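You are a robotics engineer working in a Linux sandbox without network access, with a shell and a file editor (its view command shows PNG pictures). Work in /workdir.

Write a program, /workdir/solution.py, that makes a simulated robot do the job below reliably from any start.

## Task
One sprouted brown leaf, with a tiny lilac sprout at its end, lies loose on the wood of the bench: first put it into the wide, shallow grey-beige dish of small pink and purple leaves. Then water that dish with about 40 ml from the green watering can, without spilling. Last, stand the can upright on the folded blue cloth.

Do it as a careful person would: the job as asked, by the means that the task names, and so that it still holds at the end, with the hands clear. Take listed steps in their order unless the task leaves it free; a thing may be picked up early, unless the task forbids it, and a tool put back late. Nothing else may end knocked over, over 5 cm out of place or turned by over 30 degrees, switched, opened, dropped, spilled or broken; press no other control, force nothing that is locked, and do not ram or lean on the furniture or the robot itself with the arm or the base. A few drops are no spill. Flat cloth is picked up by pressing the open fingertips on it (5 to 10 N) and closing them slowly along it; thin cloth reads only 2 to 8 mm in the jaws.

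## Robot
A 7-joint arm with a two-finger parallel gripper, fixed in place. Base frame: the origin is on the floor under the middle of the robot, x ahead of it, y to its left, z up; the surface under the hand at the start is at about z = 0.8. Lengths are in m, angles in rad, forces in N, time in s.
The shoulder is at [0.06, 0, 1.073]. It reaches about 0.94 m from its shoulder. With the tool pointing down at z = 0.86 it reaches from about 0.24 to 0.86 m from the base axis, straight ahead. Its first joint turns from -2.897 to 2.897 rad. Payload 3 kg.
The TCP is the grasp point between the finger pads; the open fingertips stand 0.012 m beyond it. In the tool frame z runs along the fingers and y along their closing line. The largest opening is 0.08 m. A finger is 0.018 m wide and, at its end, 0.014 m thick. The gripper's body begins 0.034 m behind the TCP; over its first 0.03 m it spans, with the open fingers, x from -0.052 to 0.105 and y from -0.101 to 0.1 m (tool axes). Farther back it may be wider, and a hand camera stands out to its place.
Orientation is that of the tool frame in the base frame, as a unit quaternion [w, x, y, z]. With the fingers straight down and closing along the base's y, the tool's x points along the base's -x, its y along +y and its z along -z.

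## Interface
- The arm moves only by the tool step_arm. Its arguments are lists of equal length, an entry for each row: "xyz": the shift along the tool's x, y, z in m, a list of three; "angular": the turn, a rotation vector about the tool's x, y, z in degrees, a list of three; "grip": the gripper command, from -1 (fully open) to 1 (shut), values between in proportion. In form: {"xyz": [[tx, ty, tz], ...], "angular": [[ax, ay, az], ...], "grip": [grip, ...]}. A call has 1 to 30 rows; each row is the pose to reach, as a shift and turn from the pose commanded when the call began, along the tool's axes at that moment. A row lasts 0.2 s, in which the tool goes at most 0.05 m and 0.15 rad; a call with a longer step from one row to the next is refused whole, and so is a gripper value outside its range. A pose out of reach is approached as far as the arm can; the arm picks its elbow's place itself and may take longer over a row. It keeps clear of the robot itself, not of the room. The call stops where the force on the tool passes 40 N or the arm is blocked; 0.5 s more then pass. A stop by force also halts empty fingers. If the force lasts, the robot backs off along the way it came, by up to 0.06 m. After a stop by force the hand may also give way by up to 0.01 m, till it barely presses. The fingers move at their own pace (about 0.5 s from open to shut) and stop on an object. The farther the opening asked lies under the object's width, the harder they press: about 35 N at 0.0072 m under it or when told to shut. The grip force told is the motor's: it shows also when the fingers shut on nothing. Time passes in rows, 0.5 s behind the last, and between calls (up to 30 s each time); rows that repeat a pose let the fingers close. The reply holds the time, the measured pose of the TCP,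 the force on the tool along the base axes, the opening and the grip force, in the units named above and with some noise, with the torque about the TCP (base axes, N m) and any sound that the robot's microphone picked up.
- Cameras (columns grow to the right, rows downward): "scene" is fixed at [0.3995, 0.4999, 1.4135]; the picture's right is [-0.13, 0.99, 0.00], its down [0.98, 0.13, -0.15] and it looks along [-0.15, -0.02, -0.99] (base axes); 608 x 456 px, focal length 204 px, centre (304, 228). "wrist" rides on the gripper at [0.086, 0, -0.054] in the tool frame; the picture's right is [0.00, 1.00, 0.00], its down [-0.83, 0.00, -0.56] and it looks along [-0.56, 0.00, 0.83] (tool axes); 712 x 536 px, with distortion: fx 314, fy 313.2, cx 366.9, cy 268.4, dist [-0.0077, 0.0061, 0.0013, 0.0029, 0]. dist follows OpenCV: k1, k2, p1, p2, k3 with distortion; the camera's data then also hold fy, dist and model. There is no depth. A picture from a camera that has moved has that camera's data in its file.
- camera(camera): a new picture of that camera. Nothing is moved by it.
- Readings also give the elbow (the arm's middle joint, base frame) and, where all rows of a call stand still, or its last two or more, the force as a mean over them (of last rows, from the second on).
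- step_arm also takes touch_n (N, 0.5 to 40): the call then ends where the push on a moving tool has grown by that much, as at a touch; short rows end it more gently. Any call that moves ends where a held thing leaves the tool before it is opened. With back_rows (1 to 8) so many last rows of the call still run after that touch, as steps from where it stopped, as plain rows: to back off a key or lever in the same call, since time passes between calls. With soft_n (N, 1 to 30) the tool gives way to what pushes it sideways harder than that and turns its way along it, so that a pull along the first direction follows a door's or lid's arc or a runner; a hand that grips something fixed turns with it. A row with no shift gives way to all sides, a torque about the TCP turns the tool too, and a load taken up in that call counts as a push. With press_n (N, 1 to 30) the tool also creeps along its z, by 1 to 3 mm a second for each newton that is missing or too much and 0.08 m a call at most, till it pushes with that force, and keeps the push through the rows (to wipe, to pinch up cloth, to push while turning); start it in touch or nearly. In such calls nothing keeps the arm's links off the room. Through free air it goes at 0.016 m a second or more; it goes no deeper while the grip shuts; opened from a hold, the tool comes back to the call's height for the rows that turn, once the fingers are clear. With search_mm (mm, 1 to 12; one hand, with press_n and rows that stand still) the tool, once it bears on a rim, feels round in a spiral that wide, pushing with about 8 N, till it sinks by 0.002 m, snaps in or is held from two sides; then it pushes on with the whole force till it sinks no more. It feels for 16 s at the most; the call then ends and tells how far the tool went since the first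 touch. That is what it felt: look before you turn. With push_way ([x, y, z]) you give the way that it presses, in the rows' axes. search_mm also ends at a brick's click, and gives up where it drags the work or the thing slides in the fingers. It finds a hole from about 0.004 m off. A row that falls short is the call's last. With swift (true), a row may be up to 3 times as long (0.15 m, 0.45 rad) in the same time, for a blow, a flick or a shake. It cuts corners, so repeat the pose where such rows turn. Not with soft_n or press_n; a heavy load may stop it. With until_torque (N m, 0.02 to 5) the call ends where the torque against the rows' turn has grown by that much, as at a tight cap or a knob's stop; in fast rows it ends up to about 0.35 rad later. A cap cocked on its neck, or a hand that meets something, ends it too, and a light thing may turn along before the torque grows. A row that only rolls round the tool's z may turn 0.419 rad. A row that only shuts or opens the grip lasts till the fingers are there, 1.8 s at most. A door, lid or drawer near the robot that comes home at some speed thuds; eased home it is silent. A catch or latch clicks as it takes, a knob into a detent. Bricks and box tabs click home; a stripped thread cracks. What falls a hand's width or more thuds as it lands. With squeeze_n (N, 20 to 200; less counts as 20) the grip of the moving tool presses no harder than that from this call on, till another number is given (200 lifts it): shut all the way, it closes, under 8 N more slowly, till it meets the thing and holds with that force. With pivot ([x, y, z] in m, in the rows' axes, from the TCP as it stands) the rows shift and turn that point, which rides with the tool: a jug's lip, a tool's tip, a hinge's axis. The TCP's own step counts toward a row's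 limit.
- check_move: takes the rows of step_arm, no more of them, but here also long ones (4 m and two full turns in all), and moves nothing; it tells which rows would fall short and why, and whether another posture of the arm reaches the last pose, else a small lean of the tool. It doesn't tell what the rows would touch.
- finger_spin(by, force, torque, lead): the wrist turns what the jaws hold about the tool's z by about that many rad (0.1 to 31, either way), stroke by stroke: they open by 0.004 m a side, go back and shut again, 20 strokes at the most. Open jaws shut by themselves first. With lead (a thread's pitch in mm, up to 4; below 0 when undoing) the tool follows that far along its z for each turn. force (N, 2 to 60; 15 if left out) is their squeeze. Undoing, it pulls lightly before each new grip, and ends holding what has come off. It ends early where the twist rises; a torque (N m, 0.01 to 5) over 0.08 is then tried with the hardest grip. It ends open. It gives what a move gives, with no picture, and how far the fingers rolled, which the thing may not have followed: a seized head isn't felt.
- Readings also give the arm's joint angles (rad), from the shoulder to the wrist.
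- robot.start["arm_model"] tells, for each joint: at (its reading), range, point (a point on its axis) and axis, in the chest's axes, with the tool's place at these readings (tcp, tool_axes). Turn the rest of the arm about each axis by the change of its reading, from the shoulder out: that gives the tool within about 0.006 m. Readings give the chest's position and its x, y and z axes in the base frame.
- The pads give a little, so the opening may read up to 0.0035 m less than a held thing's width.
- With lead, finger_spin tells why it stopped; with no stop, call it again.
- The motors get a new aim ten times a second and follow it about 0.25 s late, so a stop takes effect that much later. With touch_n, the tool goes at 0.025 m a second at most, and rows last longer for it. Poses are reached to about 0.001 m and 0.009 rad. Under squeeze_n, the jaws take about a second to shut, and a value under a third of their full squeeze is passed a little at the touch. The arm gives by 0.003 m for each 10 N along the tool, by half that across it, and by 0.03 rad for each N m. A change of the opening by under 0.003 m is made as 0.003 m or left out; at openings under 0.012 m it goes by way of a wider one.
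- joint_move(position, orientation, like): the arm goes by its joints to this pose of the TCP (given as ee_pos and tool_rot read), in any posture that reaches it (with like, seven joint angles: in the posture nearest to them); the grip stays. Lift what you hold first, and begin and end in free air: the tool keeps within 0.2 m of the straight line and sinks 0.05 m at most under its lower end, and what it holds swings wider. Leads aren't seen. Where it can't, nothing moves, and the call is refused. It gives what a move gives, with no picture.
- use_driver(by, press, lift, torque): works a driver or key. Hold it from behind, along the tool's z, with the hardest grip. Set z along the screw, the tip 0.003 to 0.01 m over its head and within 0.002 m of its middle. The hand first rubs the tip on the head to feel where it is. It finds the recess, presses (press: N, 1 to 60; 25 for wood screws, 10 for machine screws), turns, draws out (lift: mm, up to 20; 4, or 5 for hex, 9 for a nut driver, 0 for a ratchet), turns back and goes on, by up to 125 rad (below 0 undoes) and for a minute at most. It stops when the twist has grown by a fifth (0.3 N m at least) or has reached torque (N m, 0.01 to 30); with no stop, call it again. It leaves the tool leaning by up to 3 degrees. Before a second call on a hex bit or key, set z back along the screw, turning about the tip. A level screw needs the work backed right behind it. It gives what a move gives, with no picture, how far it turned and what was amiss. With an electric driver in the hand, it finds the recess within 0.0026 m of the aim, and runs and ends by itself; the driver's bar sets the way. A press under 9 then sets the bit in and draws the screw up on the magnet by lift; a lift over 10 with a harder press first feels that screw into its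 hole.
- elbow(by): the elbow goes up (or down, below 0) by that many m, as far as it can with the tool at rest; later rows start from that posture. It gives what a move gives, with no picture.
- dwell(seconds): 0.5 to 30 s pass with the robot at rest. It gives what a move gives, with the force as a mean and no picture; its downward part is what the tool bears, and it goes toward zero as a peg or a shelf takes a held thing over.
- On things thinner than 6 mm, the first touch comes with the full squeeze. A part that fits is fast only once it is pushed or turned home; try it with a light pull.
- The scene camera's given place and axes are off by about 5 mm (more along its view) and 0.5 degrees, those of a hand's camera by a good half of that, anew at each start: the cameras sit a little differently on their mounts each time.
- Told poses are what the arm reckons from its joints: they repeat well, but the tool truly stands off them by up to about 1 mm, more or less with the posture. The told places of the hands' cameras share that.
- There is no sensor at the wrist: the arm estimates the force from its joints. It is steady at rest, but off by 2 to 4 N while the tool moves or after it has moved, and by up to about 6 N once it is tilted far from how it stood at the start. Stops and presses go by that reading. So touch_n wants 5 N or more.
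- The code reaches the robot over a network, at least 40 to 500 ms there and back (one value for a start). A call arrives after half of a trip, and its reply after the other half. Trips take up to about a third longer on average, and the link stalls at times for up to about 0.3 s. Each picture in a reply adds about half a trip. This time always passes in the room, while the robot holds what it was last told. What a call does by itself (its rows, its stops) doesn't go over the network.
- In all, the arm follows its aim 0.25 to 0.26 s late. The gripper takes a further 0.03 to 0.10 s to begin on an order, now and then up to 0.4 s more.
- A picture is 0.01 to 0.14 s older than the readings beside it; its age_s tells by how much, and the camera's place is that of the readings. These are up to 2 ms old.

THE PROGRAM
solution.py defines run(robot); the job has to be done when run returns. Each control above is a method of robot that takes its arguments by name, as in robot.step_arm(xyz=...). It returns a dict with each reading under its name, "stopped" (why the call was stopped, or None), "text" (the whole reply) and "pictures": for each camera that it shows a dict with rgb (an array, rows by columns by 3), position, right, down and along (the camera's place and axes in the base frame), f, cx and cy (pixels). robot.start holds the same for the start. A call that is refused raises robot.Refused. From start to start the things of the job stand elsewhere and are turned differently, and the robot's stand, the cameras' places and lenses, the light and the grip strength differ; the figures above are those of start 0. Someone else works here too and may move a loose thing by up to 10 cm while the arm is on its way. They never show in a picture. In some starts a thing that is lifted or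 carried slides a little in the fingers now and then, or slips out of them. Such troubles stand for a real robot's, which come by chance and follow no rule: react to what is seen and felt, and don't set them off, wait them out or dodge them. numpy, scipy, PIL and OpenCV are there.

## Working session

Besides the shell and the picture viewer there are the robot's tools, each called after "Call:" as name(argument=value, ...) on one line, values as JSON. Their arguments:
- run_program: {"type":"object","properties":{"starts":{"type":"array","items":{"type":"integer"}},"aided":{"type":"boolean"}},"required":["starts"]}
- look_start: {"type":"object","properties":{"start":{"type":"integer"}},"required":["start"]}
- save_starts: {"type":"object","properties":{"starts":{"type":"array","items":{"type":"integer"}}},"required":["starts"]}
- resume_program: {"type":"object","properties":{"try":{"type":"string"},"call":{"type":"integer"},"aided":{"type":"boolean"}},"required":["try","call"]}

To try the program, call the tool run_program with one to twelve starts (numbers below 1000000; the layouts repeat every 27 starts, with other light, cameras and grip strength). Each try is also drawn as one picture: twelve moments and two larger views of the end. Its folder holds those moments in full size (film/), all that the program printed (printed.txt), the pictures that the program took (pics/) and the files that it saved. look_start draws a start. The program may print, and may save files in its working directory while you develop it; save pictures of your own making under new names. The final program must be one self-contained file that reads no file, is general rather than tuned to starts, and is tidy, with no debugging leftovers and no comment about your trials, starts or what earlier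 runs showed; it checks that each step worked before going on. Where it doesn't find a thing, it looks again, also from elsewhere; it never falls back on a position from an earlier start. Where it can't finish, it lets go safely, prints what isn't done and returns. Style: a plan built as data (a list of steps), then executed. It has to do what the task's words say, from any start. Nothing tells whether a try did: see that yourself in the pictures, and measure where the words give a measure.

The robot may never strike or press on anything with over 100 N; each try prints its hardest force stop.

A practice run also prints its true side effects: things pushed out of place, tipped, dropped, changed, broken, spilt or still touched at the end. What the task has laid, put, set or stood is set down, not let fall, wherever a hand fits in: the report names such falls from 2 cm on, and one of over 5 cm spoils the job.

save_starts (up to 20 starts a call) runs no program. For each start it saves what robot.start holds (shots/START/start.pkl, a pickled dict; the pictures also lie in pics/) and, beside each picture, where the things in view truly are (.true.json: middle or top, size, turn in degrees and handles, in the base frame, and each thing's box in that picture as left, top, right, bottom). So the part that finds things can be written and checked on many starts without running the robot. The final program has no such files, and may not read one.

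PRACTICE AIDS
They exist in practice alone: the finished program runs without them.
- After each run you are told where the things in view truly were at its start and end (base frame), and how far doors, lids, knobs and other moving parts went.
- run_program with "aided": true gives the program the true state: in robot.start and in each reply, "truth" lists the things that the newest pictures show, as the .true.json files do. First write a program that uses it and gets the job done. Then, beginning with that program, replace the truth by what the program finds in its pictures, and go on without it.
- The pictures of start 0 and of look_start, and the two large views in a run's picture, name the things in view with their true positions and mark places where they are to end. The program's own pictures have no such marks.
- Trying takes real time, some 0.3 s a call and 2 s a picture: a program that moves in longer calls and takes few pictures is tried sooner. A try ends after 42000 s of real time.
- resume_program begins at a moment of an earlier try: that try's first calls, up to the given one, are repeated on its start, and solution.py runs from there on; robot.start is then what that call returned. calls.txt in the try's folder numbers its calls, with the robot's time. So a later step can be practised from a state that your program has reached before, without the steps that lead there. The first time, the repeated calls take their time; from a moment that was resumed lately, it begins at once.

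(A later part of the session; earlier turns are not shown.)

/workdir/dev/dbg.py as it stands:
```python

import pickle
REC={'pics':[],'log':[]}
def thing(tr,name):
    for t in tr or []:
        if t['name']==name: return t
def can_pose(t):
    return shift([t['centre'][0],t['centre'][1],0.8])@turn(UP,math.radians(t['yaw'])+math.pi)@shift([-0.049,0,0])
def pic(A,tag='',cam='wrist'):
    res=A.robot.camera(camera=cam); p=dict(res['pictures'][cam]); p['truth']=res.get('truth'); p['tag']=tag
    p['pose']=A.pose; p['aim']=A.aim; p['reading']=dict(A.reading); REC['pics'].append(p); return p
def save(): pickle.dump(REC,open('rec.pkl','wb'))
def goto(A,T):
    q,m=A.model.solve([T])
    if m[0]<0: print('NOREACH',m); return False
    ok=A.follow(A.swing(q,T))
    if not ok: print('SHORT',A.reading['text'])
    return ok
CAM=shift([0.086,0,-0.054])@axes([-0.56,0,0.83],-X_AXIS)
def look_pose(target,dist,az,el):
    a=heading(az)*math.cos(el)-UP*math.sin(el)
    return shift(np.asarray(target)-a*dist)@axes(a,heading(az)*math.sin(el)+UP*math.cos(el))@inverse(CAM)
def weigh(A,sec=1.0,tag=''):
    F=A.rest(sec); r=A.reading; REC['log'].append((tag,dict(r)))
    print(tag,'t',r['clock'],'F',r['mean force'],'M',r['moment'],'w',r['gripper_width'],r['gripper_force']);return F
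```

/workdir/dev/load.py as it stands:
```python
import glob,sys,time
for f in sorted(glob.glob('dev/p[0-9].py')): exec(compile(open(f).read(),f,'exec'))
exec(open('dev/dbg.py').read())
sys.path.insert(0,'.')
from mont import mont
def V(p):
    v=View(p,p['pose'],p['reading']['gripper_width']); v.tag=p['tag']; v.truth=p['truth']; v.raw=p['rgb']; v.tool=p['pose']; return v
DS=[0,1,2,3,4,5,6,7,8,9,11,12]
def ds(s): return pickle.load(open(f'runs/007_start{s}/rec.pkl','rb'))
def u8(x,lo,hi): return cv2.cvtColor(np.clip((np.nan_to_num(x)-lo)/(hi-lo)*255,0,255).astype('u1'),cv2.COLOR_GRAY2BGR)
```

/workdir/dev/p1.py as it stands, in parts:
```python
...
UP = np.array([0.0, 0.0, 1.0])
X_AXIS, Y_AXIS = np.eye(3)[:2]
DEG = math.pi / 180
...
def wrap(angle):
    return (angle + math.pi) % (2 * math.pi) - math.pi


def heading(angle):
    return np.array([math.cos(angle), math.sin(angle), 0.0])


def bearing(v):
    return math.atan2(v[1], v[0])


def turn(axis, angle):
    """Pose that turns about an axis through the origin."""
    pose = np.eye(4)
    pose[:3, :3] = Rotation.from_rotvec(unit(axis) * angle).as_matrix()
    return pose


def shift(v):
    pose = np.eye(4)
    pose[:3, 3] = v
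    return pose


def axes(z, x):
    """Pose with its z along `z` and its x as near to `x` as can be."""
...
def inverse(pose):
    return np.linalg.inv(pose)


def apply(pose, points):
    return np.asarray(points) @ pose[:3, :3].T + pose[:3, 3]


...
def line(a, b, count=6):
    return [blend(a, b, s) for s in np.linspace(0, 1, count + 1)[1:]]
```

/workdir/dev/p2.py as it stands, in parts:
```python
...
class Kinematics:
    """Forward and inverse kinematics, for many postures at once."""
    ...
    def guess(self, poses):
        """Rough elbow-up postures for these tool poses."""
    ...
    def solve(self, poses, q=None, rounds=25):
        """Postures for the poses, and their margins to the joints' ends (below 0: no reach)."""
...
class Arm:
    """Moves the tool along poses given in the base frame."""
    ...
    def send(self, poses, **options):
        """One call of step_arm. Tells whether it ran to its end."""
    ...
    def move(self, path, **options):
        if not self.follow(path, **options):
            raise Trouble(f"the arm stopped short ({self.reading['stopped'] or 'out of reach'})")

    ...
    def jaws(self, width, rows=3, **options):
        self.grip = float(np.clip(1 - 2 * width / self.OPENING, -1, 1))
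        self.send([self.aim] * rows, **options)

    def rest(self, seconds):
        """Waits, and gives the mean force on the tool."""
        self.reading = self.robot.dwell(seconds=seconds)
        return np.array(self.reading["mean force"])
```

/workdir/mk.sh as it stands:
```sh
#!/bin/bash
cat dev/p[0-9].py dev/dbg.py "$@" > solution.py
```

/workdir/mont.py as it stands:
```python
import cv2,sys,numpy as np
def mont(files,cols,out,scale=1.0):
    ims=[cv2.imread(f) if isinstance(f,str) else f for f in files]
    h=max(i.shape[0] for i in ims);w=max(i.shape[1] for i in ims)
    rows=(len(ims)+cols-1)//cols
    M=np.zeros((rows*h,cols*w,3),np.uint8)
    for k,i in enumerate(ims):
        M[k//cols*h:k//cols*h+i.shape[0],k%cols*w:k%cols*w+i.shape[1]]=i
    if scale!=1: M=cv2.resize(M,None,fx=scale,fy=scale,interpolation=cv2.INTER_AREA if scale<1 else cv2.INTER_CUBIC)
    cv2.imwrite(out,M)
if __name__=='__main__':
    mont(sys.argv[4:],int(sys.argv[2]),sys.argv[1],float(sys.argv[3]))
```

```bash
cd /workdir && sed -n '/^import pickle/,$p' solution.py | tail -n +22; cat dev/t1.py; python - <<'E'
import pickle,json
s=pickle.load(open('shots/0/start.pkl','rb'))
print(s.keys()); print(s['arm_model'])
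print(json.dumps(json.load(open([f for f in __import__('glob').glob('shots/0/**/*.true.json',recursive=True)][0])))[:2500])
E
```

```text
def weigh(A,sec=1.0,tag=''):
    F=A.rest(sec); r=A.reading; REC['log'].append((tag,dict(r)))
    print(tag,'t',r['clock'],'F',r['mean force'],'M',r['moment'],'w',r['gripper_width'],r['gripper_force']);return F
def run(robot):
    A=Arm(robot); S=A.model.shoulder; seen={}
    def note(p):
        for t in p['truth']: seen[t['name']]=t
    for t in robot.start['truth']: seen[t['name']]=t
    a0=bearing(A.pose[:3,3]-S)/DEG
    azs=[80,45,10] if thing(robot.start['truth'],'leaf dish')['centre'][1]>0.6 else [45,10,-25,-60]
    if abs(a0-azs[0])>abs(a0-azs[-1]): azs=azs[::-1]
    for a in azs:
        T=shift(S*[1,1,0]+heading(a*DEG)*0.386+UP*1.216)@axes(-UP,-heading(a*DEG))
        goto(A,T); note(pic(A,'survey'))
    L=np.array(seen['sprouted brown leaf']['centre']); D=np.array(seen['leaf dish']['centre']); C=can_pose(seen['watering can'])
    az=bearing(L-S)
    goto(A,look_pose(L,0.30,az,75*DEG)); pic(A,'leaf')
    goto(A,look_pose(L,0.31,az+0.7,60*DEG)); pic(A,'leaf')
    az=bearing(D-S)
    goto(A,look_pose(D,0.38,az,55*DEG)); pic(A,'dish')
    c=apply(C,[0.03,0,0.1]); az=bearing(c-S); far=np.linalg.norm((c-S)[:2])>0.75
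    for daz in (0.6,-0.6):
        goto(A,look_pose(c,0.36 if not far else 0.4,az+daz,(55 if not far else 42)*DEG)); pic(A,'can')
    REC['start']=robot.start; REC['seen']=seen
    save()
exec(open('dev/load.py').read())
np.set_printoptions(precision=1,suppress=True)
for s in DS:
    d=ds(s); vs=[V(p) for p in d['pics']]; S=d['seen']; sv=[v for v in vs if v.tag=='survey']
    C=can_pose(S['watering can']); o=[str(s)]
    def ce(P): return 'None' if P is None else '%s %.1f'%((P[:2,3]-C[:2,3])*1000,wrap(bearing(P[:3,0])-bearing(C[:3,0]))/DEG)
    t=time.time(); o.append('can '+ce(find_can(sv,[0.06,0],1.0))+' %.1fs'%(time.time()-t)); o.append(ce(find_can([v for v in vs if v.tag=='can'],C[:3,3]+0.03,0.15)))
    D=np.array(S['leaf dish']['centre'])
    def de(P,D): return 'None' if P is None else str((P-D)[:2]*1000)
    o.append('dish '+de(find_dish(sv,[0.06,0],1.0),D)); o.append(de(find_dish([v for v in vs if v.tag=='dish'],D,0.15),D))
    o.append('cloth '+de(find_cloth(sv),np.array(S['folded cleaning cloth']['centre'])))
    t=S['sprouted brown leaf']; F=shift(t['centre'])@turn(UP,t['yaw']*DEG); o.append('\n   leaf')
    for v in vs:
        if v.tag in('survey','leaf'):
            P=find_leaf(v)
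            if P is None: o.append('-')
            else: Q=inverse(F)@P; o.append('%s%4.0f'%(Q[:2,3]*1000,bearing(Q[:3,0])/DEG))
    print(' | '.join(o))
dict_keys(['stopped', 'text', 'clock', 'ee_pos', 'tool_rot', 'ft_force', 'moment', 'gripper_width', 'gripper_force', 'joint angles', 'elbow', 'chest position', 'chest axes', 'pictures', 'arm_model'])
{'at': [1.34495, -0.13823, 0.00227, 2.15094, 0.00035, 1.1287, 1.34722], 'range': [[-2.86234, 2.86234], [-1.72788, 1.72788], [-2.86234, 2.86234], [0.10472, 3.03687], [-2.86234, 2.86234], [-0.57596, 3.12414], [-3.64774, 2.07694]], 'point': [[0.06, 0.0, 0.0], [0.06, 0.0, 0.0], [0.0502, -0.0424, 0.313], [0.0684, 0.0372, 0.3244], [0.1532, 0.4101, 0.2347], [0.1532, 0.4101, 0.2347], [0.1727, 0.4959, 0.1277]], 'axis': [[0.0, 0.0, 1.0], [-0.9746, 0.2239, 0.0], [-0.0309, -0.1343, 0.9905], [-0.9751, 0.2218, -0.0003], [0.2006, 0.8814, -0.4277], [-0.9751, 0.222, 0.0001], [0.0, 0.0003, -1.0]], 'slides': [False, False, False, False, False, False, False], 'tcp': [0.1727, 0.496, 0.0277], 'tool_axes': [[-1.0, 0.0002, 0.0], [0.0002, 1.0, 0.0003], [0.0, 0.0003, -1.0]]}
{"time_s": 0.0, "things": [{"name": "sprouted brown leaf", "centre": [0.327, 0.531, 0.809], "size": [0.048, 0.045, 0.021], "yaw": -132.0, "tilt": 42, "foot_top_z": [0.779, 0.838], "box": [383, 253, 407, 288]}, {"name": "leaf dish", "centre": [0.294, 0.825, 0.819], "size": [0.259, 0.259, 0.039], "yaw": 0.0, "tilt": 0, "foot_top_z": [0.8, 0.839], "box": [531, 152, 743, 340]}, {"name": "watering can", "centre": [0.625, 0.67, 0.894], "size": [0.284, 0.092, 0.187], "yaw": -3.0, "tilt": 0, "foot_top_z": [0.8, 0.987], "handles": [[0.687, 0.667, 0.979]], "box": [431, 394, 523, 537]}, {"name": "folded cleaning cloth", "centre": [0.159, 0.361, 0.81], "size": [0.161, 0.168, 0.02], "yaw":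 -155.0, "tilt": 0, "foot_top_z": [0.799, 0.821], "box": [132, 17, 343, 228]}, {"name": "callused leaf", "centre": [0.039, 0.567, 0.809], "size": [0.035, 0.032, 0.007], "yaw": 0.0, "tilt": 0, "foot_top_z": [0.805, 0.812], "box": [440, -11, 474, 14]}, {"name": "callused leaf", "centre": [0.047, 0.596, 0.81], "size": [0.048, 0.025, 0.01], "yaw": 0.0, "tilt": 0, "foot_top_z": [0.805, 0.815], "box": [478, -11, 509, 33]}, {"name": "callused leaf", "centre": [0.034, 0.624, 0.808], "size": [0.043, 0.036, 0.006], "yaw": 0.0, "tilt": 0, "foot_top_z": [0.805, 0.811], "box": [520, -11, 553, 12]}, {"name": "wide clay saucer", "centre": [0.01, 0.595, 0.811], "size": [0.176, 0.176, 0.022], "yaw": 0.0, "tilt": 0, "foot_top_z": [0.8, 0.822], "box": [396, -12, 599, 69]}, {"name": "callused leaf", "centre": [-0.011, 0.566, 0.809], "size": [0.03, 0.051, 0.008], "yaw": 0.0, "tilt": 0, "foot_top_z": [0.805, 0.813]}, {"name": "sprouted pink leaf", "centre": [0.246, 0.754, 0.824], "size": [0.022, 0.03, 0.013], "yaw": 0.0, "tilt": 0, "foot_top_z": [0.817, 0.83], "box": [582, 214, 609, 232]}, {"name": "sprouted long green leaf", "centre": [0.024, 0.772, 0.874], "size": [0.037, 0.044, 0.013], "yaw": 0.0, "tilt": 0, "foot_top_z": [0.868, 0.881]}, {"name": "bare long green leaf", "centre": [0.048, 0.785, 0.873], "size": [0.039, 0.031, 0.01], "yaw": 0.0, "tilt": 0, "foot_top_z": [0.868, 0.878]}, {"name": "sprouted yellowed leaf", "centre": [0.001, 0.768, 0.874], "size": [0.028, 0.06, 0.012], "yaw": 0.0, "tilt": 0, "foot_top_z": [0.868, 0.88]}, {"name": "sprouted shrivelled leaf", "centre": [0.277, 0.758, 0.823], "size": [0.032, 0.065, 0.011], "yaw": 0.0, "tilt": 0, "foot_top_z": [0.817, 0.829], "box": [563, 234, 613, 258]}, {"name": "bare green leaf", "centre": [0.315, 0.738, 0.821], "size": [0.02,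 0.012, 0.006],
```

```bash
cd /workdir && cat dev/e3.py | head -70; ls runs/006_start23 runs/005_start3 | head -30; head -40 runs/006_start23/printed.txt | cut -c1-200
```

```text
TIP=np.array([0.187,0,0.161])
def run(robot):
    A=Arm(robot); tr=robot.start['truth']
    can=thing(tr,'watering can'); dish=thing(tr,'leaf dish')
    C=can_pose(can); D=np.array(dish['centre'])
    G=shift([-0.041,0,0.177])@turn(Y_AXIS,-20*DEG)@turn(X_AXIS,-22*DEG)@axes(-UP,-X_AXIS)@shift([0,0,0.002])
    az=bearing(C[:3,3]-A.model.shoulder)
    for daz,el in [(0,75),(0.6,60),(-0.6,60)]:
        goto(A,look_pose(C[:3,3]+[0,0,0.126],0.26,az+daz,el*DEG)); pic(A,'look')
    goto(A,C@G@shift([0,0,-0.07])); pic(A,'pre')
    A.jaws(0.05)
    A.move([C@G],speed=0.06); pic(A,'at'); weigh(A,1,'open')
    A.jaws(0); weigh(A,1,'shut'); p=pic(A,'shut'); print(thing(p['truth'],'watering can'))
    A.move([shift([0,0,0.06])@C@G],speed=0.06); weigh(A,1,'lift'); p=pic(A,'lift'); print(thing(p['truth'],'watering can'))
    az=bearing(D-A.model.shoulder)
    def tool(t):
        tip=D-heading(az)*0.04; tip[2]=max(0.91,1.02-0.11*t/27)
        return shift(tip)@turn(UP,az)@turn(Y_AXIS,t*DEG)@shift(-TIP)@G
    A.move([shift(-0.1*heading(az))@tool(0),tool(0)],speed=0.1,spin=0.4)
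    pic(A,'t0')
    for t in (10,20,25):
        A.move(line(A.aim,tool(t)),speed=0.1,spin=0.2); p=pic(A,'t%d'%t); print(thing(p['truth'],'watering can'))
    for i in range(3): pic(A,'ref')
    for t in np.arange(29,42,1.0):
        A.send([tool(t)]); print('tilt',t,A.reading['clock'],A.reading['ft_force'])
        F=[]
        for i in range(4):
            pic(A,'t%d'%t); F.append(weigh(A,0.5,'t%d'%t)[2])
        p=pic(A,'t%d'%t); print(thing(p['truth'],'watering can')['tilt'])
        if t>=37: break
    A.move(line(A.aim,tool(25)),speed=0.1,spin=0.2)
    for i in range(3): pic(A,'ref2')
    A.move(line(A.aim,tool(0)),speed=0.1,spin=0.2); pic(A,'t0b')
    save()
runs/005_start3:
calls.txt
film
film.png
pics
printed.txt
solution.py

runs/006_start23:
calls.txt
film
film.png
pics
printed.txt
rec.pkl
solution.py
open t 19.7 F [-0.51, 0.34, 0.78] M [0.17, -0.06, 0.04] w 0.0502 0.1
shut t 22.8 F [-0.03, 0.1, 0.8] M [0.22, -0.03, 0.01] w 0.0163 39.3
{'name': 'watering can', 'centre': [0.564, 0.525, 0.894], 'size': [0.284, 0.092, 0.187], 'yaw': -130.0, 'tilt': 1, 'foot_top_z': [0.8, 0.988], 'handles': [[0.524, 0.478, 0.98]]}
lift t 27.5 F [-0.14, -0.36, -4.39] M [-0.07, -0.1, -0.11] w 0.0163 38.7
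{'name': 'watering can', 'centre': [0.556, 0.52, 0.945], 'size': [0.284, 0.092, 0.187], 'yaw': -131.0, 'tilt': 7, 'foot_top_z': [0.835, 1.055], 'handles': [[0.524, 0.477, 1.037]]}
{'name': 'watering can', 'centre': [0.179, 0.624, 0.923], 'size': [0.284, 0.092, 0.187], 'yaw': -99.0, 'tilt': 27, 'foot_top_z': [0.774, 1.073], 'handles': [[0.194, 0.596, 1.025]]}
{'name': 'watering can', 'centre': [0.177, 0.618, 0.914], 'size': [0.284, 0.092, 0.187], 'yaw': -99.0, 'tilt': 35, 'foot_top_z': [0.751, 1.076], 'handles': [[0.197, 0.606, 1.017]]}
{'name': 'watering can', 'centre': [0.175, 0.619, 0.91], 'size': [0.284, 0.092, 0.187], 'yaw': -98.0, 'tilt': 39, 'foot_top_z': [0.743, 1.077], 'handles': [[0.198, 0.615, 1.013]]}
tilt 29.0 43.8 [-0.6, -0.6, -4.2]
t29 t 45.2 F [-0.3, -0.45, -3.88] M [0.15, -0.37, -0.08] w 0.0148 38.9
t29 t 46.7 F [-0.29, -0.43, -3.73] M [0.15, -0.37, -0.08] w 0.0148 39.2
t29 t 48.1 F [-0.28, -0.43, -3.6] M [0.15, -0.34, -0.08] w 0.0148 39.0
t29 t 49.6 F [-0.3, -0.47, -3.5] M [0.14, -0.35, -0.08] w 0.0148 38.5
41
tilt 30.0 50.8 [-0.6, 0.1, -3.7]
t30 t 52.3 F [-0.38, -0.1, -3.58] M [0.22, -0.48, -0.05] w 0.0148 39.2
t30 t 53.7 F [-0.35, -0.1, -3.52] M [0.21, -0.5, -0.05] w 0.0148 39.3
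t30 t 55.2 F [-0.36, -0.09, -3.45] M [0.21, -0.48, -0.04] w 0.0148 38.9
t30 t 56.7 F [-0.35, -0.06, -3.37] M [0.21, -0.48, -0.05] w 0.0148 39.4
42
tilt 31.0 57.9 [-0.4, -0.1, -3.7]
t31 t 59.3 F [-0.53, -0.04, -3.42] M [0.13, -0.33, -0.14] w 0.0148 39.4
t31 t 60.8 F [-0.53, -0.05, -3.36] M [0.14, -0.32, -0.13] w 0.0148 39.5
t31 t 62.2 F [-0.52, -0.07, -3.29] M [0.12, -0.32, -0.13] w 0.0148 39.3
t31 t 63.7 F [-0.56, -0.06, -3.24] M [0.12, -0.32, -0.14] w 0.0148 39.1
43
tilt 32.0 64.8 [-0.8, 0.3, -2.8]
t32 t 66.3 F [-0.83, 0.29, -2.8] M [0.11, -0.37, -0.09] w 0.0148 39.0
t32 t 67.8 F [-0.81, 0.3, -2.75] M [0.11, -0.36, -0.1] w 0.0148 39.2
t32 t 69.3 F [-0.79, 0.3, -2.68] M [0.11, -0.36, -0.09] w 0.0148 38.9
t32 t 70.7 F [-0.8, 0.29, -2.63] M [0.11, -0.37, -0.09] w 0.0148 38.2
44
tilt 33.0 71.9 [-0.5, 0.9, -2.8]
t33 t 73.4 F [-0.43, 0.75, -2.51] M [0.13, -0.3, -0.11] w 0.0144 39.2
t33 t 74.8 F [-0.44, 0.75, -2.43] M [0.13, -0.3, -0.11] w 0.0144 39.1
t33 t 76.3 F [-0.44, 0.77, -2.39] M [0.13, -0.3, -0.11] w 0.0144 39.3
t33 t 77.8 F [-0.39, 0.77, -2.37] M [0.14, -0.29, -0.12] w 0.0144 38.7
45
tilt 34.0 79.0 [-0.5, 0.7, -2.8]
t34 t 80.4 F [-0.45, 0.67, -2.77] M [0.11, -0.35, -0.08] w 0.0144 39.3
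```

```bash
cd /workdir && cat > /tmp/a.py <<'E'
exec(open('dev/load.py').read())
np.set_printoptions(precision=1,suppress=True)
d=pickle.load(open('runs/006_start23/rec.pkl','rb'))
ims=[]
for p in d['pics'][4:10]:
    v=V(p); t=thing(p['truth'],'watering can')
    c=np.array(t['centre']);h=np.array(t['handles'][0])
    T=p['pose']
    print(p['tag'],t['tilt'],'centre in tool',apply(inverse(T),c)*1000,'handle',apply(inverse(T),h)*1000,p['reading']['gripper_width'])
    ims.append(p['rgb'][...,::-1])
mont(ims,3,'v/a.png',0.6)
E
python /tmp/a.py
```

```text
at 0 centre in tool [-56.1  40.7  98.8] handle [-26.6   3.    4.9] 0.0502
shut 1 centre in tool [-55.6  42.9  97.8] handle [-27.    2.8   4.1] 0.0163
lift 7 centre in tool [-44.2  46.8 101.7] handle [-25.6   3.1   6.4] 0.0163
t0 18 centre in tool [-31.   62.9  99.8] handle [-25.5   4.6  12.2] 0.0156
t10 27 centre in tool [-31.   62.8  99.9] handle [-25.    4.2  10.8] 0.0156
t20 35 centre in tool [-32.5  63.1  99.1] handle [-25.1   4.2  11.8] 0.0156
```

```bash
cd /workdir && cat > dev/reach2.py <<'E'
exec(open('dev/load.py').read())
import json
def G(p,l,flip=False,pt=(-0.041,0,0.177)):
    return shift(pt)@turn(Y_AXIS,-p*DEG)@turn(X_AXIS,l*DEG)@axes(-UP,X_AXIS if flip else -X_AXIS)
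def solve2(K,P):
    P=np.array(P); q=K.guess(P); best=None
    for d in (0,-1,1):
        q0=q.copy(); q0[:,6]=np.clip(q0[:,6]+d*2*np.pi,K.low[6],K.high[6])
        qq,m=K.solve(P,q0)
        best=m if best is None else np.maximum(best,m)
    return best
for s in range(27):
    st=pickle.load(open(f'shots/{s}/start.pkl','rb')); K=Kinematics(st)
    tr=json.load(open(f'shots/{s}/pics/000_scene.true.json'))['things']+json.load(open(f'shots/{s}/pics/000_wrist.true.json'))['things']
    C=can_pose(thing(tr,'watering can')); D=np.array(thing(tr,'leaf dish')['centre'])
    out=C[:3,3]-K.shoulder; phi=np.degrees(wrap(bearing(C[:3,0])-bearing(out)))
    az=bearing(D-K.shoulder); tip=D-heading(az)*0.04; tip[2]=0.91
    P=shift(tip)@turn(UP,az)@turn(Y_AXIS,37*DEG)@shift(-Can.TIP)
    ps=(-10,0,5,10,15,20,25,30,40)
    g=np.array([G(p,0,True) for p in ps])
    m=np.minimum(solve2(K,C@g),solve2(K,C@g@shift([0,0,-0.05]))); m2=solve2(K,P@g)
    o=''.join('#' if a>0.12 and b>0.12 else 'c' if a>0.12 else 'p' if b>0.12 else '.' for a,b in zip(m,m2))
    c=[(p,l,f) for p in range(-50,51,10) for l in range(-40,41,5) for f in (0,1)]
    g=np.array([G(p,l,f,(-0.010,0,0.181)) for p,l,f in c])
    m=np.minimum(solve2(K,C@g),solve2(K,C@g@shift([0,0,-0.05])))
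    ok=sorted([(abs(l)+0.1*abs(p),p,l,f) for (p,l,f),a in zip(c,m) if a>0.1])
    print(s,'r %.2f phi %4.0f'%(np.linalg.norm(out[:2]),phi),o,'transfer',ok[0][1:] if ok else None)
E
python dev/reach2.py
```

```text
0 r 0.91 phi  130 ..ppppppp transfer (-50, -15, 0)
1 r 0.71 phi   22 cppppppp# transfer (0, 0, 0)
2 r 0.76 phi  149 c.ppppppp transfer (0, 0, 0)
3 r 0.73 phi  -96 c######## transfer (0, 0, 0)
4 r 0.72 phi   58 .pp###### transfer (0, 0, 0)
5 r 0.81 phi  -20 .c####### transfer (10, 0, 0)
6 r 0.74 phi   77 c######## transfer (0, 0, 0)
7 r 0.81 phi  -79 .pppppppp transfer (50, 0, 0)
8 r 0.84 phi  -91 ....ppppp transfer (0, 15, 0)
9 r 0.88 phi  -76 .pppppppp transfer (20, 20, 0)
10 r 0.71 phi  113 c######pp transfer (0, 0, 0)
11 r 0.58 phi  120 ######### transfer (0, 0, 0)
12 r 0.80 phi  162 ..ppppppp transfer (-10, 0, 0)
13 r 0.77 phi  -43 cc####### transfer (0, 0, 0)
14 r 0.81 phi  -71 ..pp##### transfer (20, 0, 0)
15 r 0.72 phi -154 c##pppppp transfer (0, 0, 1)
16 r 0.76 phi  -90 c######## transfer (0, 0, 0)
17 r 0.78 phi  -15 .#######p transfer (0, 0, 0)
18 r 0.72 phi   74 cc####### transfer (0, 0, 0)
19 r 0.79 phi  -56 .######## transfer (0, 0, 0)
20 r 0.53 phi  -76 ######### transfer (0, 0, 0)
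21 r 0.87 phi  116 ....ppppp transfer (-50, -5, 0)
22 r 0.80 phi  -77 ...c##### transfer (20, 0, 0)
23 r 0.68 phi    2 c######pp transfer (0, 0, 0)
24 r 0.90 phi  129 ppppppppp transfer (-50, -15, 0)
25 r 0.76 phi  -68 c######## transfer (0, 0, 0)
26 r 0.67 phi  -55 c######## transfer (0, 0, 0)
```

```bash
cd /workdir && cat > dev/e5.py <<'E'
def arc(S,a,b,long=False,count=24):
    pa,pb=a[:3,3]-S*[1,1,0],b[:3,3]-S*[1,1,0]
    az=np.linspace(bearing(pa),bearing(pb),count+1); r=np.linspace(np.hypot(*pa[:2]),np.hypot(*pb[:2]),count+1); z=np.linspace(pa[2],pb[2],count+1)
    f=lambda P,p: (bearing(P[:3,0])-bearing(p)-45*DEG)%(2*math.pi)+45*DEG
    ph=np.linspace(f(a,pa),f(b,pb),count+1)
    return [shift(S*[1,1,0]+heading(u)*v+UP*w)@turn(UP,u+x) for u,v,w,x in zip(az,r,z,ph)][1:]
def run(robot):
    A=Arm(robot); S=A.model.shoulder; seen={t['name']:t for t in robot.start['truth']}
    can=seen['watering can']; dish=seen['leaf dish']
    C=can_pose(can); D=np.array(dish['centre'])
    G=shift([-0.041,0,0.177])@turn(Y_AXIS,-15*DEG)@axes(-UP,X_AXIS)@shift([0,0,0.002])
    goto(A,C@G@shift([0,0,-0.07])); p=pic(A,'pre')
    C=can_pose(thing(p['truth'],'watering can'))
    A.move([C@G],speed=0.06); pic(A,'at'); weigh(A,1,'open')
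    A.jaws(0); weigh(A,1,'shut'); p=pic(A,'shut')
    L=shift([0,0,0.08])@C
    A.move([L@G],speed=0.06); weigh(A,1,'lift'); p=pic(A,'lift'); print(thing(p['truth'],'watering can'))
    az=bearing(D-S)
    def at(t):
        tip=D-heading(az)*0.04; tip[2]=max(0.91,1.04-0.13*t/27)
        return shift(tip)@turn(UP,az)@turn(Y_AXIS,t*DEG)@shift(-Can.TIP)
    tool=lambda t: at(t)@G
    M=shift(-heading(bearing(L[:3,3]-S))*(np.hypot(*(L[:3,3]-S)[:2])-0.55))@L
    N=shift(-heading(az)*0.05)@at(0)
    A.move([p@G for p in [M]+arc(S,M,N)+[at(0)]],speed=0.15,spin=0.5)
    for i in range(3): pic(A,'t0')
    for t in (10,15,20,22,24):
        A.move(line(A.aim,tool(t)),speed=0.1,spin=0.2); p=pic(A,'t%d'%t); print(thing(p['truth'],'watering can'))
    out=0
    for t in np.arange(25,44,1.0):
        A.send([tool(t)]); F=[];T=[]
        for i in range(3 if out==0 else 8):
            pic(A,'t%d'%t); F.append(A.rest(1.0)[2]); T.append(A.reading['clock']); REC['log'].append((t,dict(A.reading)))
        pic(A,'t%d'%t)
        print(t,np.round(100*(np.array(F)-F[0])))
        if out or F[-1]-F[0]>0.06: out+=1
        if out>2: break
    for t in (24,22,20,15,10,0):
        A.move(line(A.aim,tool(t)),speed=0.1,spin=0.2); pic(A,'b%d'%t)
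    REC['G']=G
    save()
E
./mk.sh dev/e5.py
```

```text
(no output)
```

Call:
run_program(starts=[3,10,23], aided=true)

```text
start 3: the program ran to its end; ended at 186 s after 178 calls; force stops 0; side effects: watering can is still touched; picture: runs/008_start3/film.png
truly, at the start (base frame, m): sprouted brown leaf middle [0.227, 0.524, 0.809], turned 52.0 degrees; leaf dish middle [0.194, 0.825, 0.819], turned 0.0 degrees; watering can middle [0.49, 0.584, 0.894], turned 141.0 degrees; folded cleaning cloth middle [0.386, 0.328, 0.81], turned -134.0 degrees; bare green leaf middle [0.215, 0.738, 0.821], turned 0.0 degrees; callused leaf middle [-0.061, 0.567, 0.809], turned 0.0 degrees; sprouted shrivelled leaf middle [0.177, 0.758, 0.823], turned 0.0 degrees; sprouted pink leaf middle [0.146, 0.754, 0.824], turned 0.0 degrees; callused leaf middle [-0.053, 0.596, 0.81], turned 0.0 degrees; bare shrivelled leaf middle [0.263, 0.765, 0.82], turned 3.0 degrees; sprouted purple leaf middle [0.218, 0.776, 0.823], turned 0.0 degrees; callused leaf middle [-0.066, 0.624, 0.808], turned 0.0 degrees; wide clay saucer middle [-0.09, 0.595, 0.811], turned 0.0 degrees
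truly, at the end (base frame, m): sprouted brown leaf middle [0.227, 0.524, 0.809], turned 52.0 degrees; leaf dish middle [0.194, 0.825, 0.819], turned 0.0 degrees; watering can middle [0.165, 0.649, 0.973], turned -99.0 degrees; folded cleaning cloth middle [0.386, 0.328, 0.81], turned -134.0 degrees; bare green leaf middle [0.215, 0.738, 0.821], turned 0.0 degrees; sprouted pink leaf middle [0.146, 0.754, 0.824], turned 0.0 degrees; sprouted shrivelled leaf middle [0.177, 0.758, 0.823], turned 0.0 degrees; callused leaf middle [-0.053, 0.596, 0.81], turned 0.0 degrees; callused leaf middle [-0.061, 0.567, 0.809], turned 0.0 degrees; sprouted purple leaf middle [0.218, 0.776, 0.823], turned 0.0 degrees; bare shrivelled leaf middle [0.263, 0.765, 0.82], turned 2.0 degrees; bare green leaf middle [0.127, 0.794, 0.821], turned 0.0 degrees; sprouted pink leaf middle [0.164, 0.798, 0.824], turned 0.0 degrees; callused leaf middle [-0.066, 0.624, 0.808], turned 0.0 degrees; sprouted purple leaf middle [0.247, 0.802, 0.823], turned 0.0 degrees; wide clay saucer middle [-0.09, 0.595, 0.811], turned 0.0 degrees
open t 10.8 F [0.24, 1.46, 0.89] M [-0.28, 0.33, 0.08] w 0.0799 0.1
shut t 14.2 F [-0.08, 1.22, 0.81] M [-0.27, 0.18, 0.08] w 0.0158 34.2
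lift t 19.1 F [-0.82, -0.03, -5.03] M [-0.1, -0.02, -0.02] w 0.0158 34.7
{'name': 'watering can', 'centre': [0.49, 0.584, 0.974], 'size': [0.284, 0.092, 0.187], 'yaw': 141.0, 'tilt': 0, 'foot_top_z': [0.879, 1.068], 'handles': [[0.442, 0.623, 1.059]]}
{'name': 'watering can', 'centre': [0.163, 0.639, 0.95], 'size': [0.284, 0.092, 0.187], 'yaw': -99.0, 'tilt': 10, 'foot_top_z': [0.833, 1.067], 'handles': [[0.156, 0.593, 1.045]]}
{'name': 'watering can', 'centre': [0.163, 0.637, 0.939], 'size': [0.284, 0.092, 0.187], 'yaw': -99.0, 'tilt': 15, 'foot_top_z': [0.812, 1.066], 'handles': [[0.157, 0.599, 1.038]]}
{'name': 'watering can', 'centre': [0.163, 0.635, 0.928], 'size': [0.284, 0.092, 0.187], 'yaw': -99.0, 'tilt': 20, 'foot_top_z': [0.792, 1.064], 'handles': [[0.158, 0.605, 1.03]]}
{'name': 'watering can', 'centre': [0.163, 0.635, 0.924], 'size': [0.284, 0.092, 0.187], 'yaw': -99.0, 'tilt': 22, 'foot_top_z': [0.784, 1.063], 'handles': [[0.159, 0.609, 1.026]]}
{'name': 'watering can', 'centre': [0.163, 0.634, 0.919], 'size': [0.284, 0.092, 0.187], 'yaw': -99.0, 'tilt': 24, 'foot_top_z': [0.776, 1.062], 'handles': [[0.159, 0.612, 1.023]]}
25.0 [ 0. -1. -1.]
26.0 [0. 4. 4.]
27.0 [ 0. -2. -8.]
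28.0 [ 0. -3. -5.]
29.0 [0. 1. 2.]
30.0 [0. 2. 1.]
31.0 [ 0. -1.  1.]
32.0 [0. 2. 1.]
33.0 [ 0. -4. -3.]
34.0 [0. 4. 5.]
35.0 [0. 4. 5.]
36.0 [0. 0. 2.]
37.0 [ 0. 10. 18.]
38.0 [ 0.  8. 14. 16. 20. 23. 20. 19.]
39.0 [ 0.  9. 16. 19. 16. 14. 13. 14.]

start 10: the program ran to its end; ended at 167 s after 147 calls; force stops 0; side effects: watering can is still touched; picture: runs/008_start10/film.png
truly, at the start (base frame, m): sprouted brown leaf middle [0.308, 0.515, 0.809], turned -24.0 degrees; leaf dish middle [0.244, 0.825, 0.819], turned 0.0 degrees; watering can middle [0.508, 0.528, 0.894], turned -21.0 degrees; folded cleaning cloth middle [0.193, 0.317, 0.81], turned 114.0 degrees; callused leaf middle [-0.061, 0.566, 0.809], turned 0.0 degrees; callused leaf middle [-0.011, 0.567, 0.809], turned 0.0 degrees; callused leaf middle [-0.08, 0.596, 0.81], turned 0.0 degrees; wide clay saucer middle [-0.04, 0.595, 0.811], turned 0.0 degrees; callused leaf middle [-0.003, 0.596, 0.81], turned 0.0 degrees; callused leaf middle [-0.016, 0.624, 0.808], turned 0.0 degrees; leaf brush middle [-0.26, 0.57, 0.805], turned 20.0 degrees
truly, at the end (base frame, m): sprouted brown leaf middle [0.308, 0.515, 0.809], turned -24.0 degrees; leaf dish middle [0.244, 0.825, 0.819], turned 0.0 degrees; watering can middle [0.205, 0.646, 0.969], turned -103.0 degrees; folded cleaning cloth middle [0.193, 0.317, 0.81], turned 114.0 degrees; sprouted pink leaf middle [0.196, 0.754, 0.824], turned 0.0 degrees; bare green leaf middle [0.265, 0.738, 0.821], turned 0.0 degrees; sprouted shrivelled leaf middle [0.227, 0.758, 0.823], turned 0.0 degrees; callused leaf middle [-0.003, 0.596, 0.81], turned 0.0 degrees; callused leaf middle [-0.011, 0.567, 0.809], turned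 0.0 degrees; callused leaf middle [-0.016, 0.624, 0.808], turned 0.0 degrees; sprouted purple leaf middle [0.268, 0.776, 0.823], turned 0.0 degrees; sprouted pink leaf middle [0.214, 0.798, 0.824], turned 0.0 degrees; bare shrivelled leaf middle [0.313, 0.765, 0.82], turned 2.0 degrees; wide clay saucer middle [-0.04, 0.595, 0.811], turned 0.0 degrees; bare long green leaf middle [-0.002, 0.785, 0.873], turned 0.0 degrees; sprouted long green leaf middle [-0.026, 0.772, 0.874], turned 0.0 degrees
open t 10.7 F [2.6, 0.84, 2.91] M [-0.05, 0.3, 0.14] w 0.0799 0.1
shut t 14.2 F [2.95, 1.48, 2.89] M [-0.08, 0.31, 0.1] w 0.0161 23.5
lift t 19.3 F [1.31, 0.58, -4.51] M [-0.22, 0.0, 0.02] w 0.016 22.5
{'name': 'watering can', 'centre': [0.509, 0.528, 0.972], 'size': [0.284, 0.092, 0.187], 'yaw': -21.0, 'tilt': 1, 'foot_top_z': [0.877, 1.068], 'handles': [[0.567, 0.505, 1.059]]}
{'name': 'watering can', 'centre': [0.204, 0.637, 0.946], 'size': [0.284, 0.092, 0.187], 'yaw': -103.0, 'tilt': 13, 'foot_top_z': [0.824, 1.068], 'handles': [[0.194, 0.596, 1.043]]}
{'name': 'watering can', 'centre': [0.203, 0.634, 0.935], 'size': [0.284, 0.092, 0.187], 'yaw': -103.0, 'tilt': 18, 'foot_top_z': [0.802, 1.067], 'handles': [[0.195, 0.602, 1.035]]}
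{'name': 'watering can', 'centre': [0.203, 0.632, 0.925], 'size': [0.284, 0.092, 0.187], 'yaw': -103.0, 'tilt': 23, 'foot_top_z': [0.784, 1.066], 'handles': [[0.197, 0.608, 1.028]]}
{'name': 'watering can', 'centre': [0.202, 0.632, 0.921], 'size': [0.284, 0.092, 0.187], 'yaw': -103.0, 'tilt': 24, 'foot_top_z': [0.776, 1.065], 'handles': [[0.197, 0.611, 1.024]]}
{'name': 'watering can', 'centre': [0.202, 0.63, 0.916], 'size': [0.284, 0.092, 0.187], 'yaw': -103.0, 'tilt': 27, 'foot_top_z': [0.768, 1.064], 'handles': [[0.198, 0.614, 1.021]]}
25.0 [0. 0. 1.]
26.0 [ 0. -1. -1.]
27.0 [ 0. -3. -2.]
28.0 [ 0. -3. -6.]
29.0 [0. 3. 4.]
30.0 [ 0. -1. -1.]
31.0 [0. 0. 1.]
32.0 [0. 2. 1.]
33.0 [ 0.  7. 16.]
34.0 [ 0.  9. 16. 25. 26. 26. 23. 23.]
35.0 [ 0. 10. 16. 26. 26. 25. 24. 22.]

start 23: the program ran to its end; ended at 164 s after 162 calls; force stops 0; side effects: watering can is still touched; picture: runs/008_start23/film.png
truly, at the start (base frame, m): sprouted brown leaf middle [0.292, 0.503, 0.809], turned -80.0 degrees; leaf dish middle [0.244, 0.825, 0.819], turned 0.0 degrees; watering can middle [0.566, 0.524, 0.894], turned -132.0 degrees; folded cleaning cloth middle [0.26, 0.327, 0.81], turned 135.0 degrees
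truly, at the end (base frame, m): sprouted brown leaf middle [0.292, 0.503, 0.809], turned -80.0 degrees; leaf dish middle [0.244, 0.825, 0.819], turned 0.0 degrees; watering can middle [0.206, 0.651, 0.974], turned -103.0 degrees; folded cleaning cloth middle [0.26, 0.327, 0.81], turned 135.0 degrees; sprouted pink leaf middle [0.196, 0.754, 0.824], turned 0.0 degrees; bare green leaf middle [0.265, 0.738, 0.821], turned 0.0 degrees; sprouted shrivelled leaf middle [0.227, 0.758, 0.823], turned 0.0 degrees; callused leaf middle [-0.003, 0.596, 0.81], turned 0.0 degrees; callused leaf middle [-0.011, 0.567, 0.809], turned 0.0 degrees; callused leaf middle [-0.016, 0.624, 0.808], turned 0.0 degrees; sprouted purple leaf middle [0.268, 0.776, 0.823], turned 0.0 degrees; bare green leaf middle [0.177, 0.794, 0.821], turned 0.0 degrees; sprouted pink leaf middle [0.214, 0.798, 0.824], turned 0.0 degrees; wide clay saucer middle [-0.04, 0.595, 0.811], turned 0.0 degrees; bare long green leaf middle [-0.002, 0.785, 0.873], turned 0.0 degrees; bare green leaf middle [0.171, 0.819, 0.821], turned 0.0 degrees
open t 14.6 F [0.68, 0.73, 0.33] M [0.06, -0.04, 0.01] w 0.0802 0.0
shut t 18.0 F [0.23, 0.44, -0.01] M [0.2, 0.02, -0.03] w 0.016 39.3
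lift t 22.8 F [0.86, 0.63, -4.67] M [-0.07, 0.15, -0.27] w 0.016 38.8
{'name': 'watering can', 'centre': [0.566, 0.524, 0.974], 'size': [0.284, 0.092, 0.187], 'yaw': -132.0, 'tilt': 0, 'foot_top_z': [0.88, 1.067], 'handles': [[0.524, 0.477, 1.059]]}
{'name': 'watering can', 'centre': [0.204, 0.641, 0.95], 'size': [0.284, 0.092, 0.187], 'yaw': -103.0, 'tilt': 10, 'foot_top_z': [0.833, 1.067], 'handles': [[0.194, 0.596, 1.045]]}
{'name': 'watering can', 'centre': [0.204, 0.639, 0.939], 'size': [0.284, 0.092, 0.187], 'yaw': -103.0, 'tilt': 15, 'foot_top_z': [0.811, 1.066], 'handles': [[0.195, 0.602, 1.038]]}
{'name': 'watering can', 'centre': [0.203, 0.637, 0.927], 'size': [0.284, 0.092, 0.187], 'yaw': -103.0, 'tilt': 20, 'foot_top_z': [0.79, 1.064], 'handles': [[0.197, 0.608, 1.029]]}
{'name': 'watering can', 'centre': [0.203, 0.636, 0.923], 'size': [0.284, 0.092, 0.187], 'yaw': -103.0, 'tilt': 22, 'foot_top_z': [0.783, 1.063], 'handles': [[0.197, 0.611, 1.026]]}
{'name': 'watering can', 'centre': [0.203, 0.636, 0.919], 'size': [0.284, 0.092, 0.187], 'yaw': -103.0, 'tilt': 24, 'foot_top_z': [0.775, 1.063], 'handles': [[0.198, 0.615, 1.023]]}
25.0 [0. 1. 1.]
26.0 [ 0.  1. -1.]
27.0 [ 0.  2. -1.]
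28.0 [0. 1. 2.]
29.0 [ 0. -8. -4.]
30.0 [ 0.  0. -1.]
31.0 [ 0. -1.  0.]
32.0 [ 0. -1.  0.]
33.0 [ 0.  2. -1.]
34.0 [ 0. -2. -3.]
35.0 [0. 6. 8.]
36.0 [ 0.  9. 16. 21. 23. 22. 21. 23.]
37.0 [ 0. 10. 16. 21. 21. 20. 21. 22.]
```

```bash
cd /workdir && cat > /tmp/a.py <<'E'
exec(open('dev/load.py').read())
ims=[]
for s in (3,10,23):
    d=pickle.load(open(f'runs/008_start{s}/rec.pkl','rb'))
    P={p['tag']:p for p in d['pics']}
    last=[p['tag'] for p in d['pics'] if p['tag'][0]=='t'][-1]
    for t in ('pre','t0',last): ims.append(P[t]['rgb'][...,::-1])
mont(ims,3,'v/a.png',0.75)
E
python /tmp/a.py
```

```text
(no output)
```

View /workdir/v/a.png

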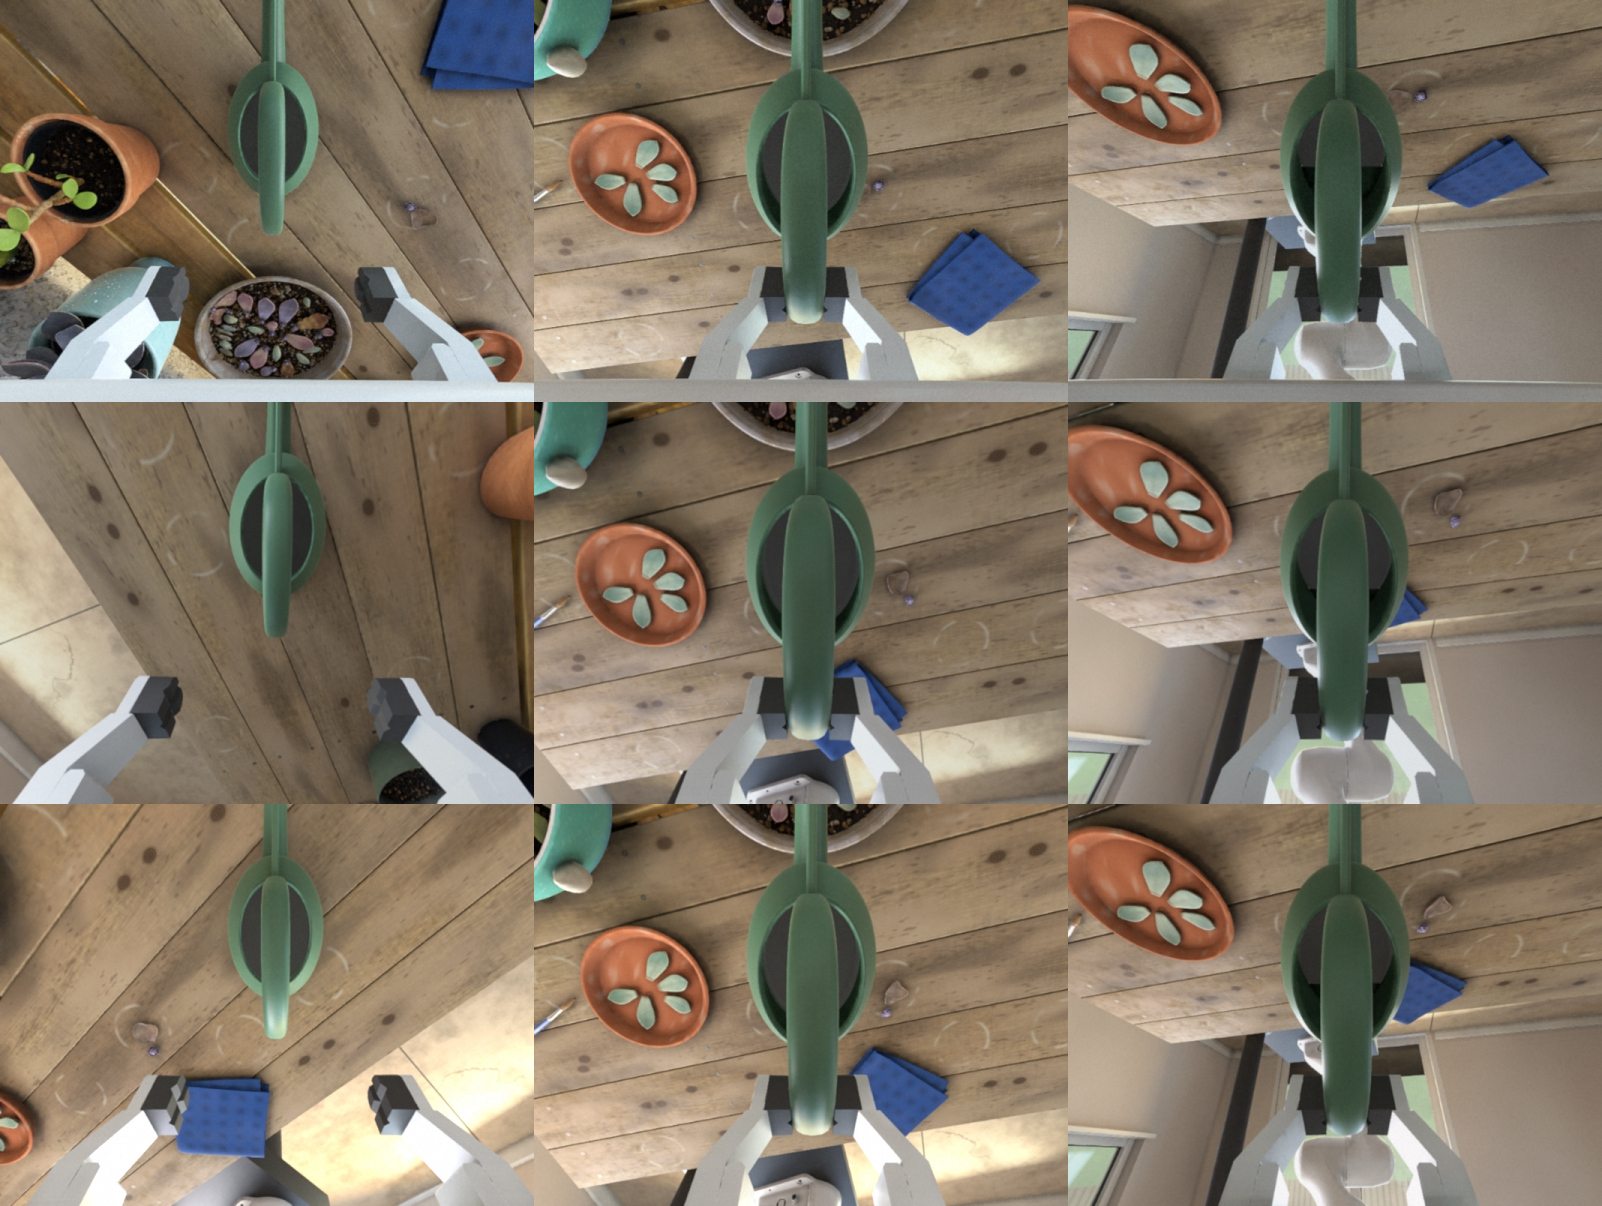

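```bash
cd /workdir && cat > /tmp/a.py <<'E'
exec(open('dev/load.py').read())
ims=[]
for s in (3,10,23):
    d=pickle.load(open(f'runs/008_start{s}/rec.pkl','rb'))
    P={p['tag']:p for p in d['pics']}
    last=[p['tag'] for p in d['pics'] if p['tag'][0]=='t'][-1]
    for t in ('t0','b0','t20','b20','t24','t30',last):
        im=P[t]['rgb'][110:320,285:455,::-1].astype(float)
        ims.append(np.clip(255*(im/130)**0.8,0,255).astype('u1'))
    print(P[last]['rgb'][190,328:336].tolist(),P[last]['rgb'][255,332:336].tolist())
mont(ims,7,'v/a.png',1.5)
E
python /tmp/a.py
```

```text
[[43, 43, 43], [43, 43, 42], [37, 42, 37], [48, 55, 46], [79, 91, 77], [92, 107, 88], [79, 95, 75], [66, 83, 63]] [[74, 96, 78], [69, 90, 71], [64, 87, 67], [60, 83, 63]]
[[48, 49, 49], [47, 47, 47], [45, 45, 46], [44, 45, 45], [46, 46, 47], [45, 45, 45], [49, 53, 48], [70, 79, 68]] [[97, 116, 100], [92, 114, 96], [78, 102, 83], [71, 94, 76]]
[[46, 45, 42], [47, 46, 44], [48, 45, 43], [48, 44, 43], [47, 44, 42], [45, 43, 41], [46, 44, 43], [47, 45, 43]] [[7, 13, 8], [4, 11, 6], [0, 8, 1], [6, 15, 5]]
```

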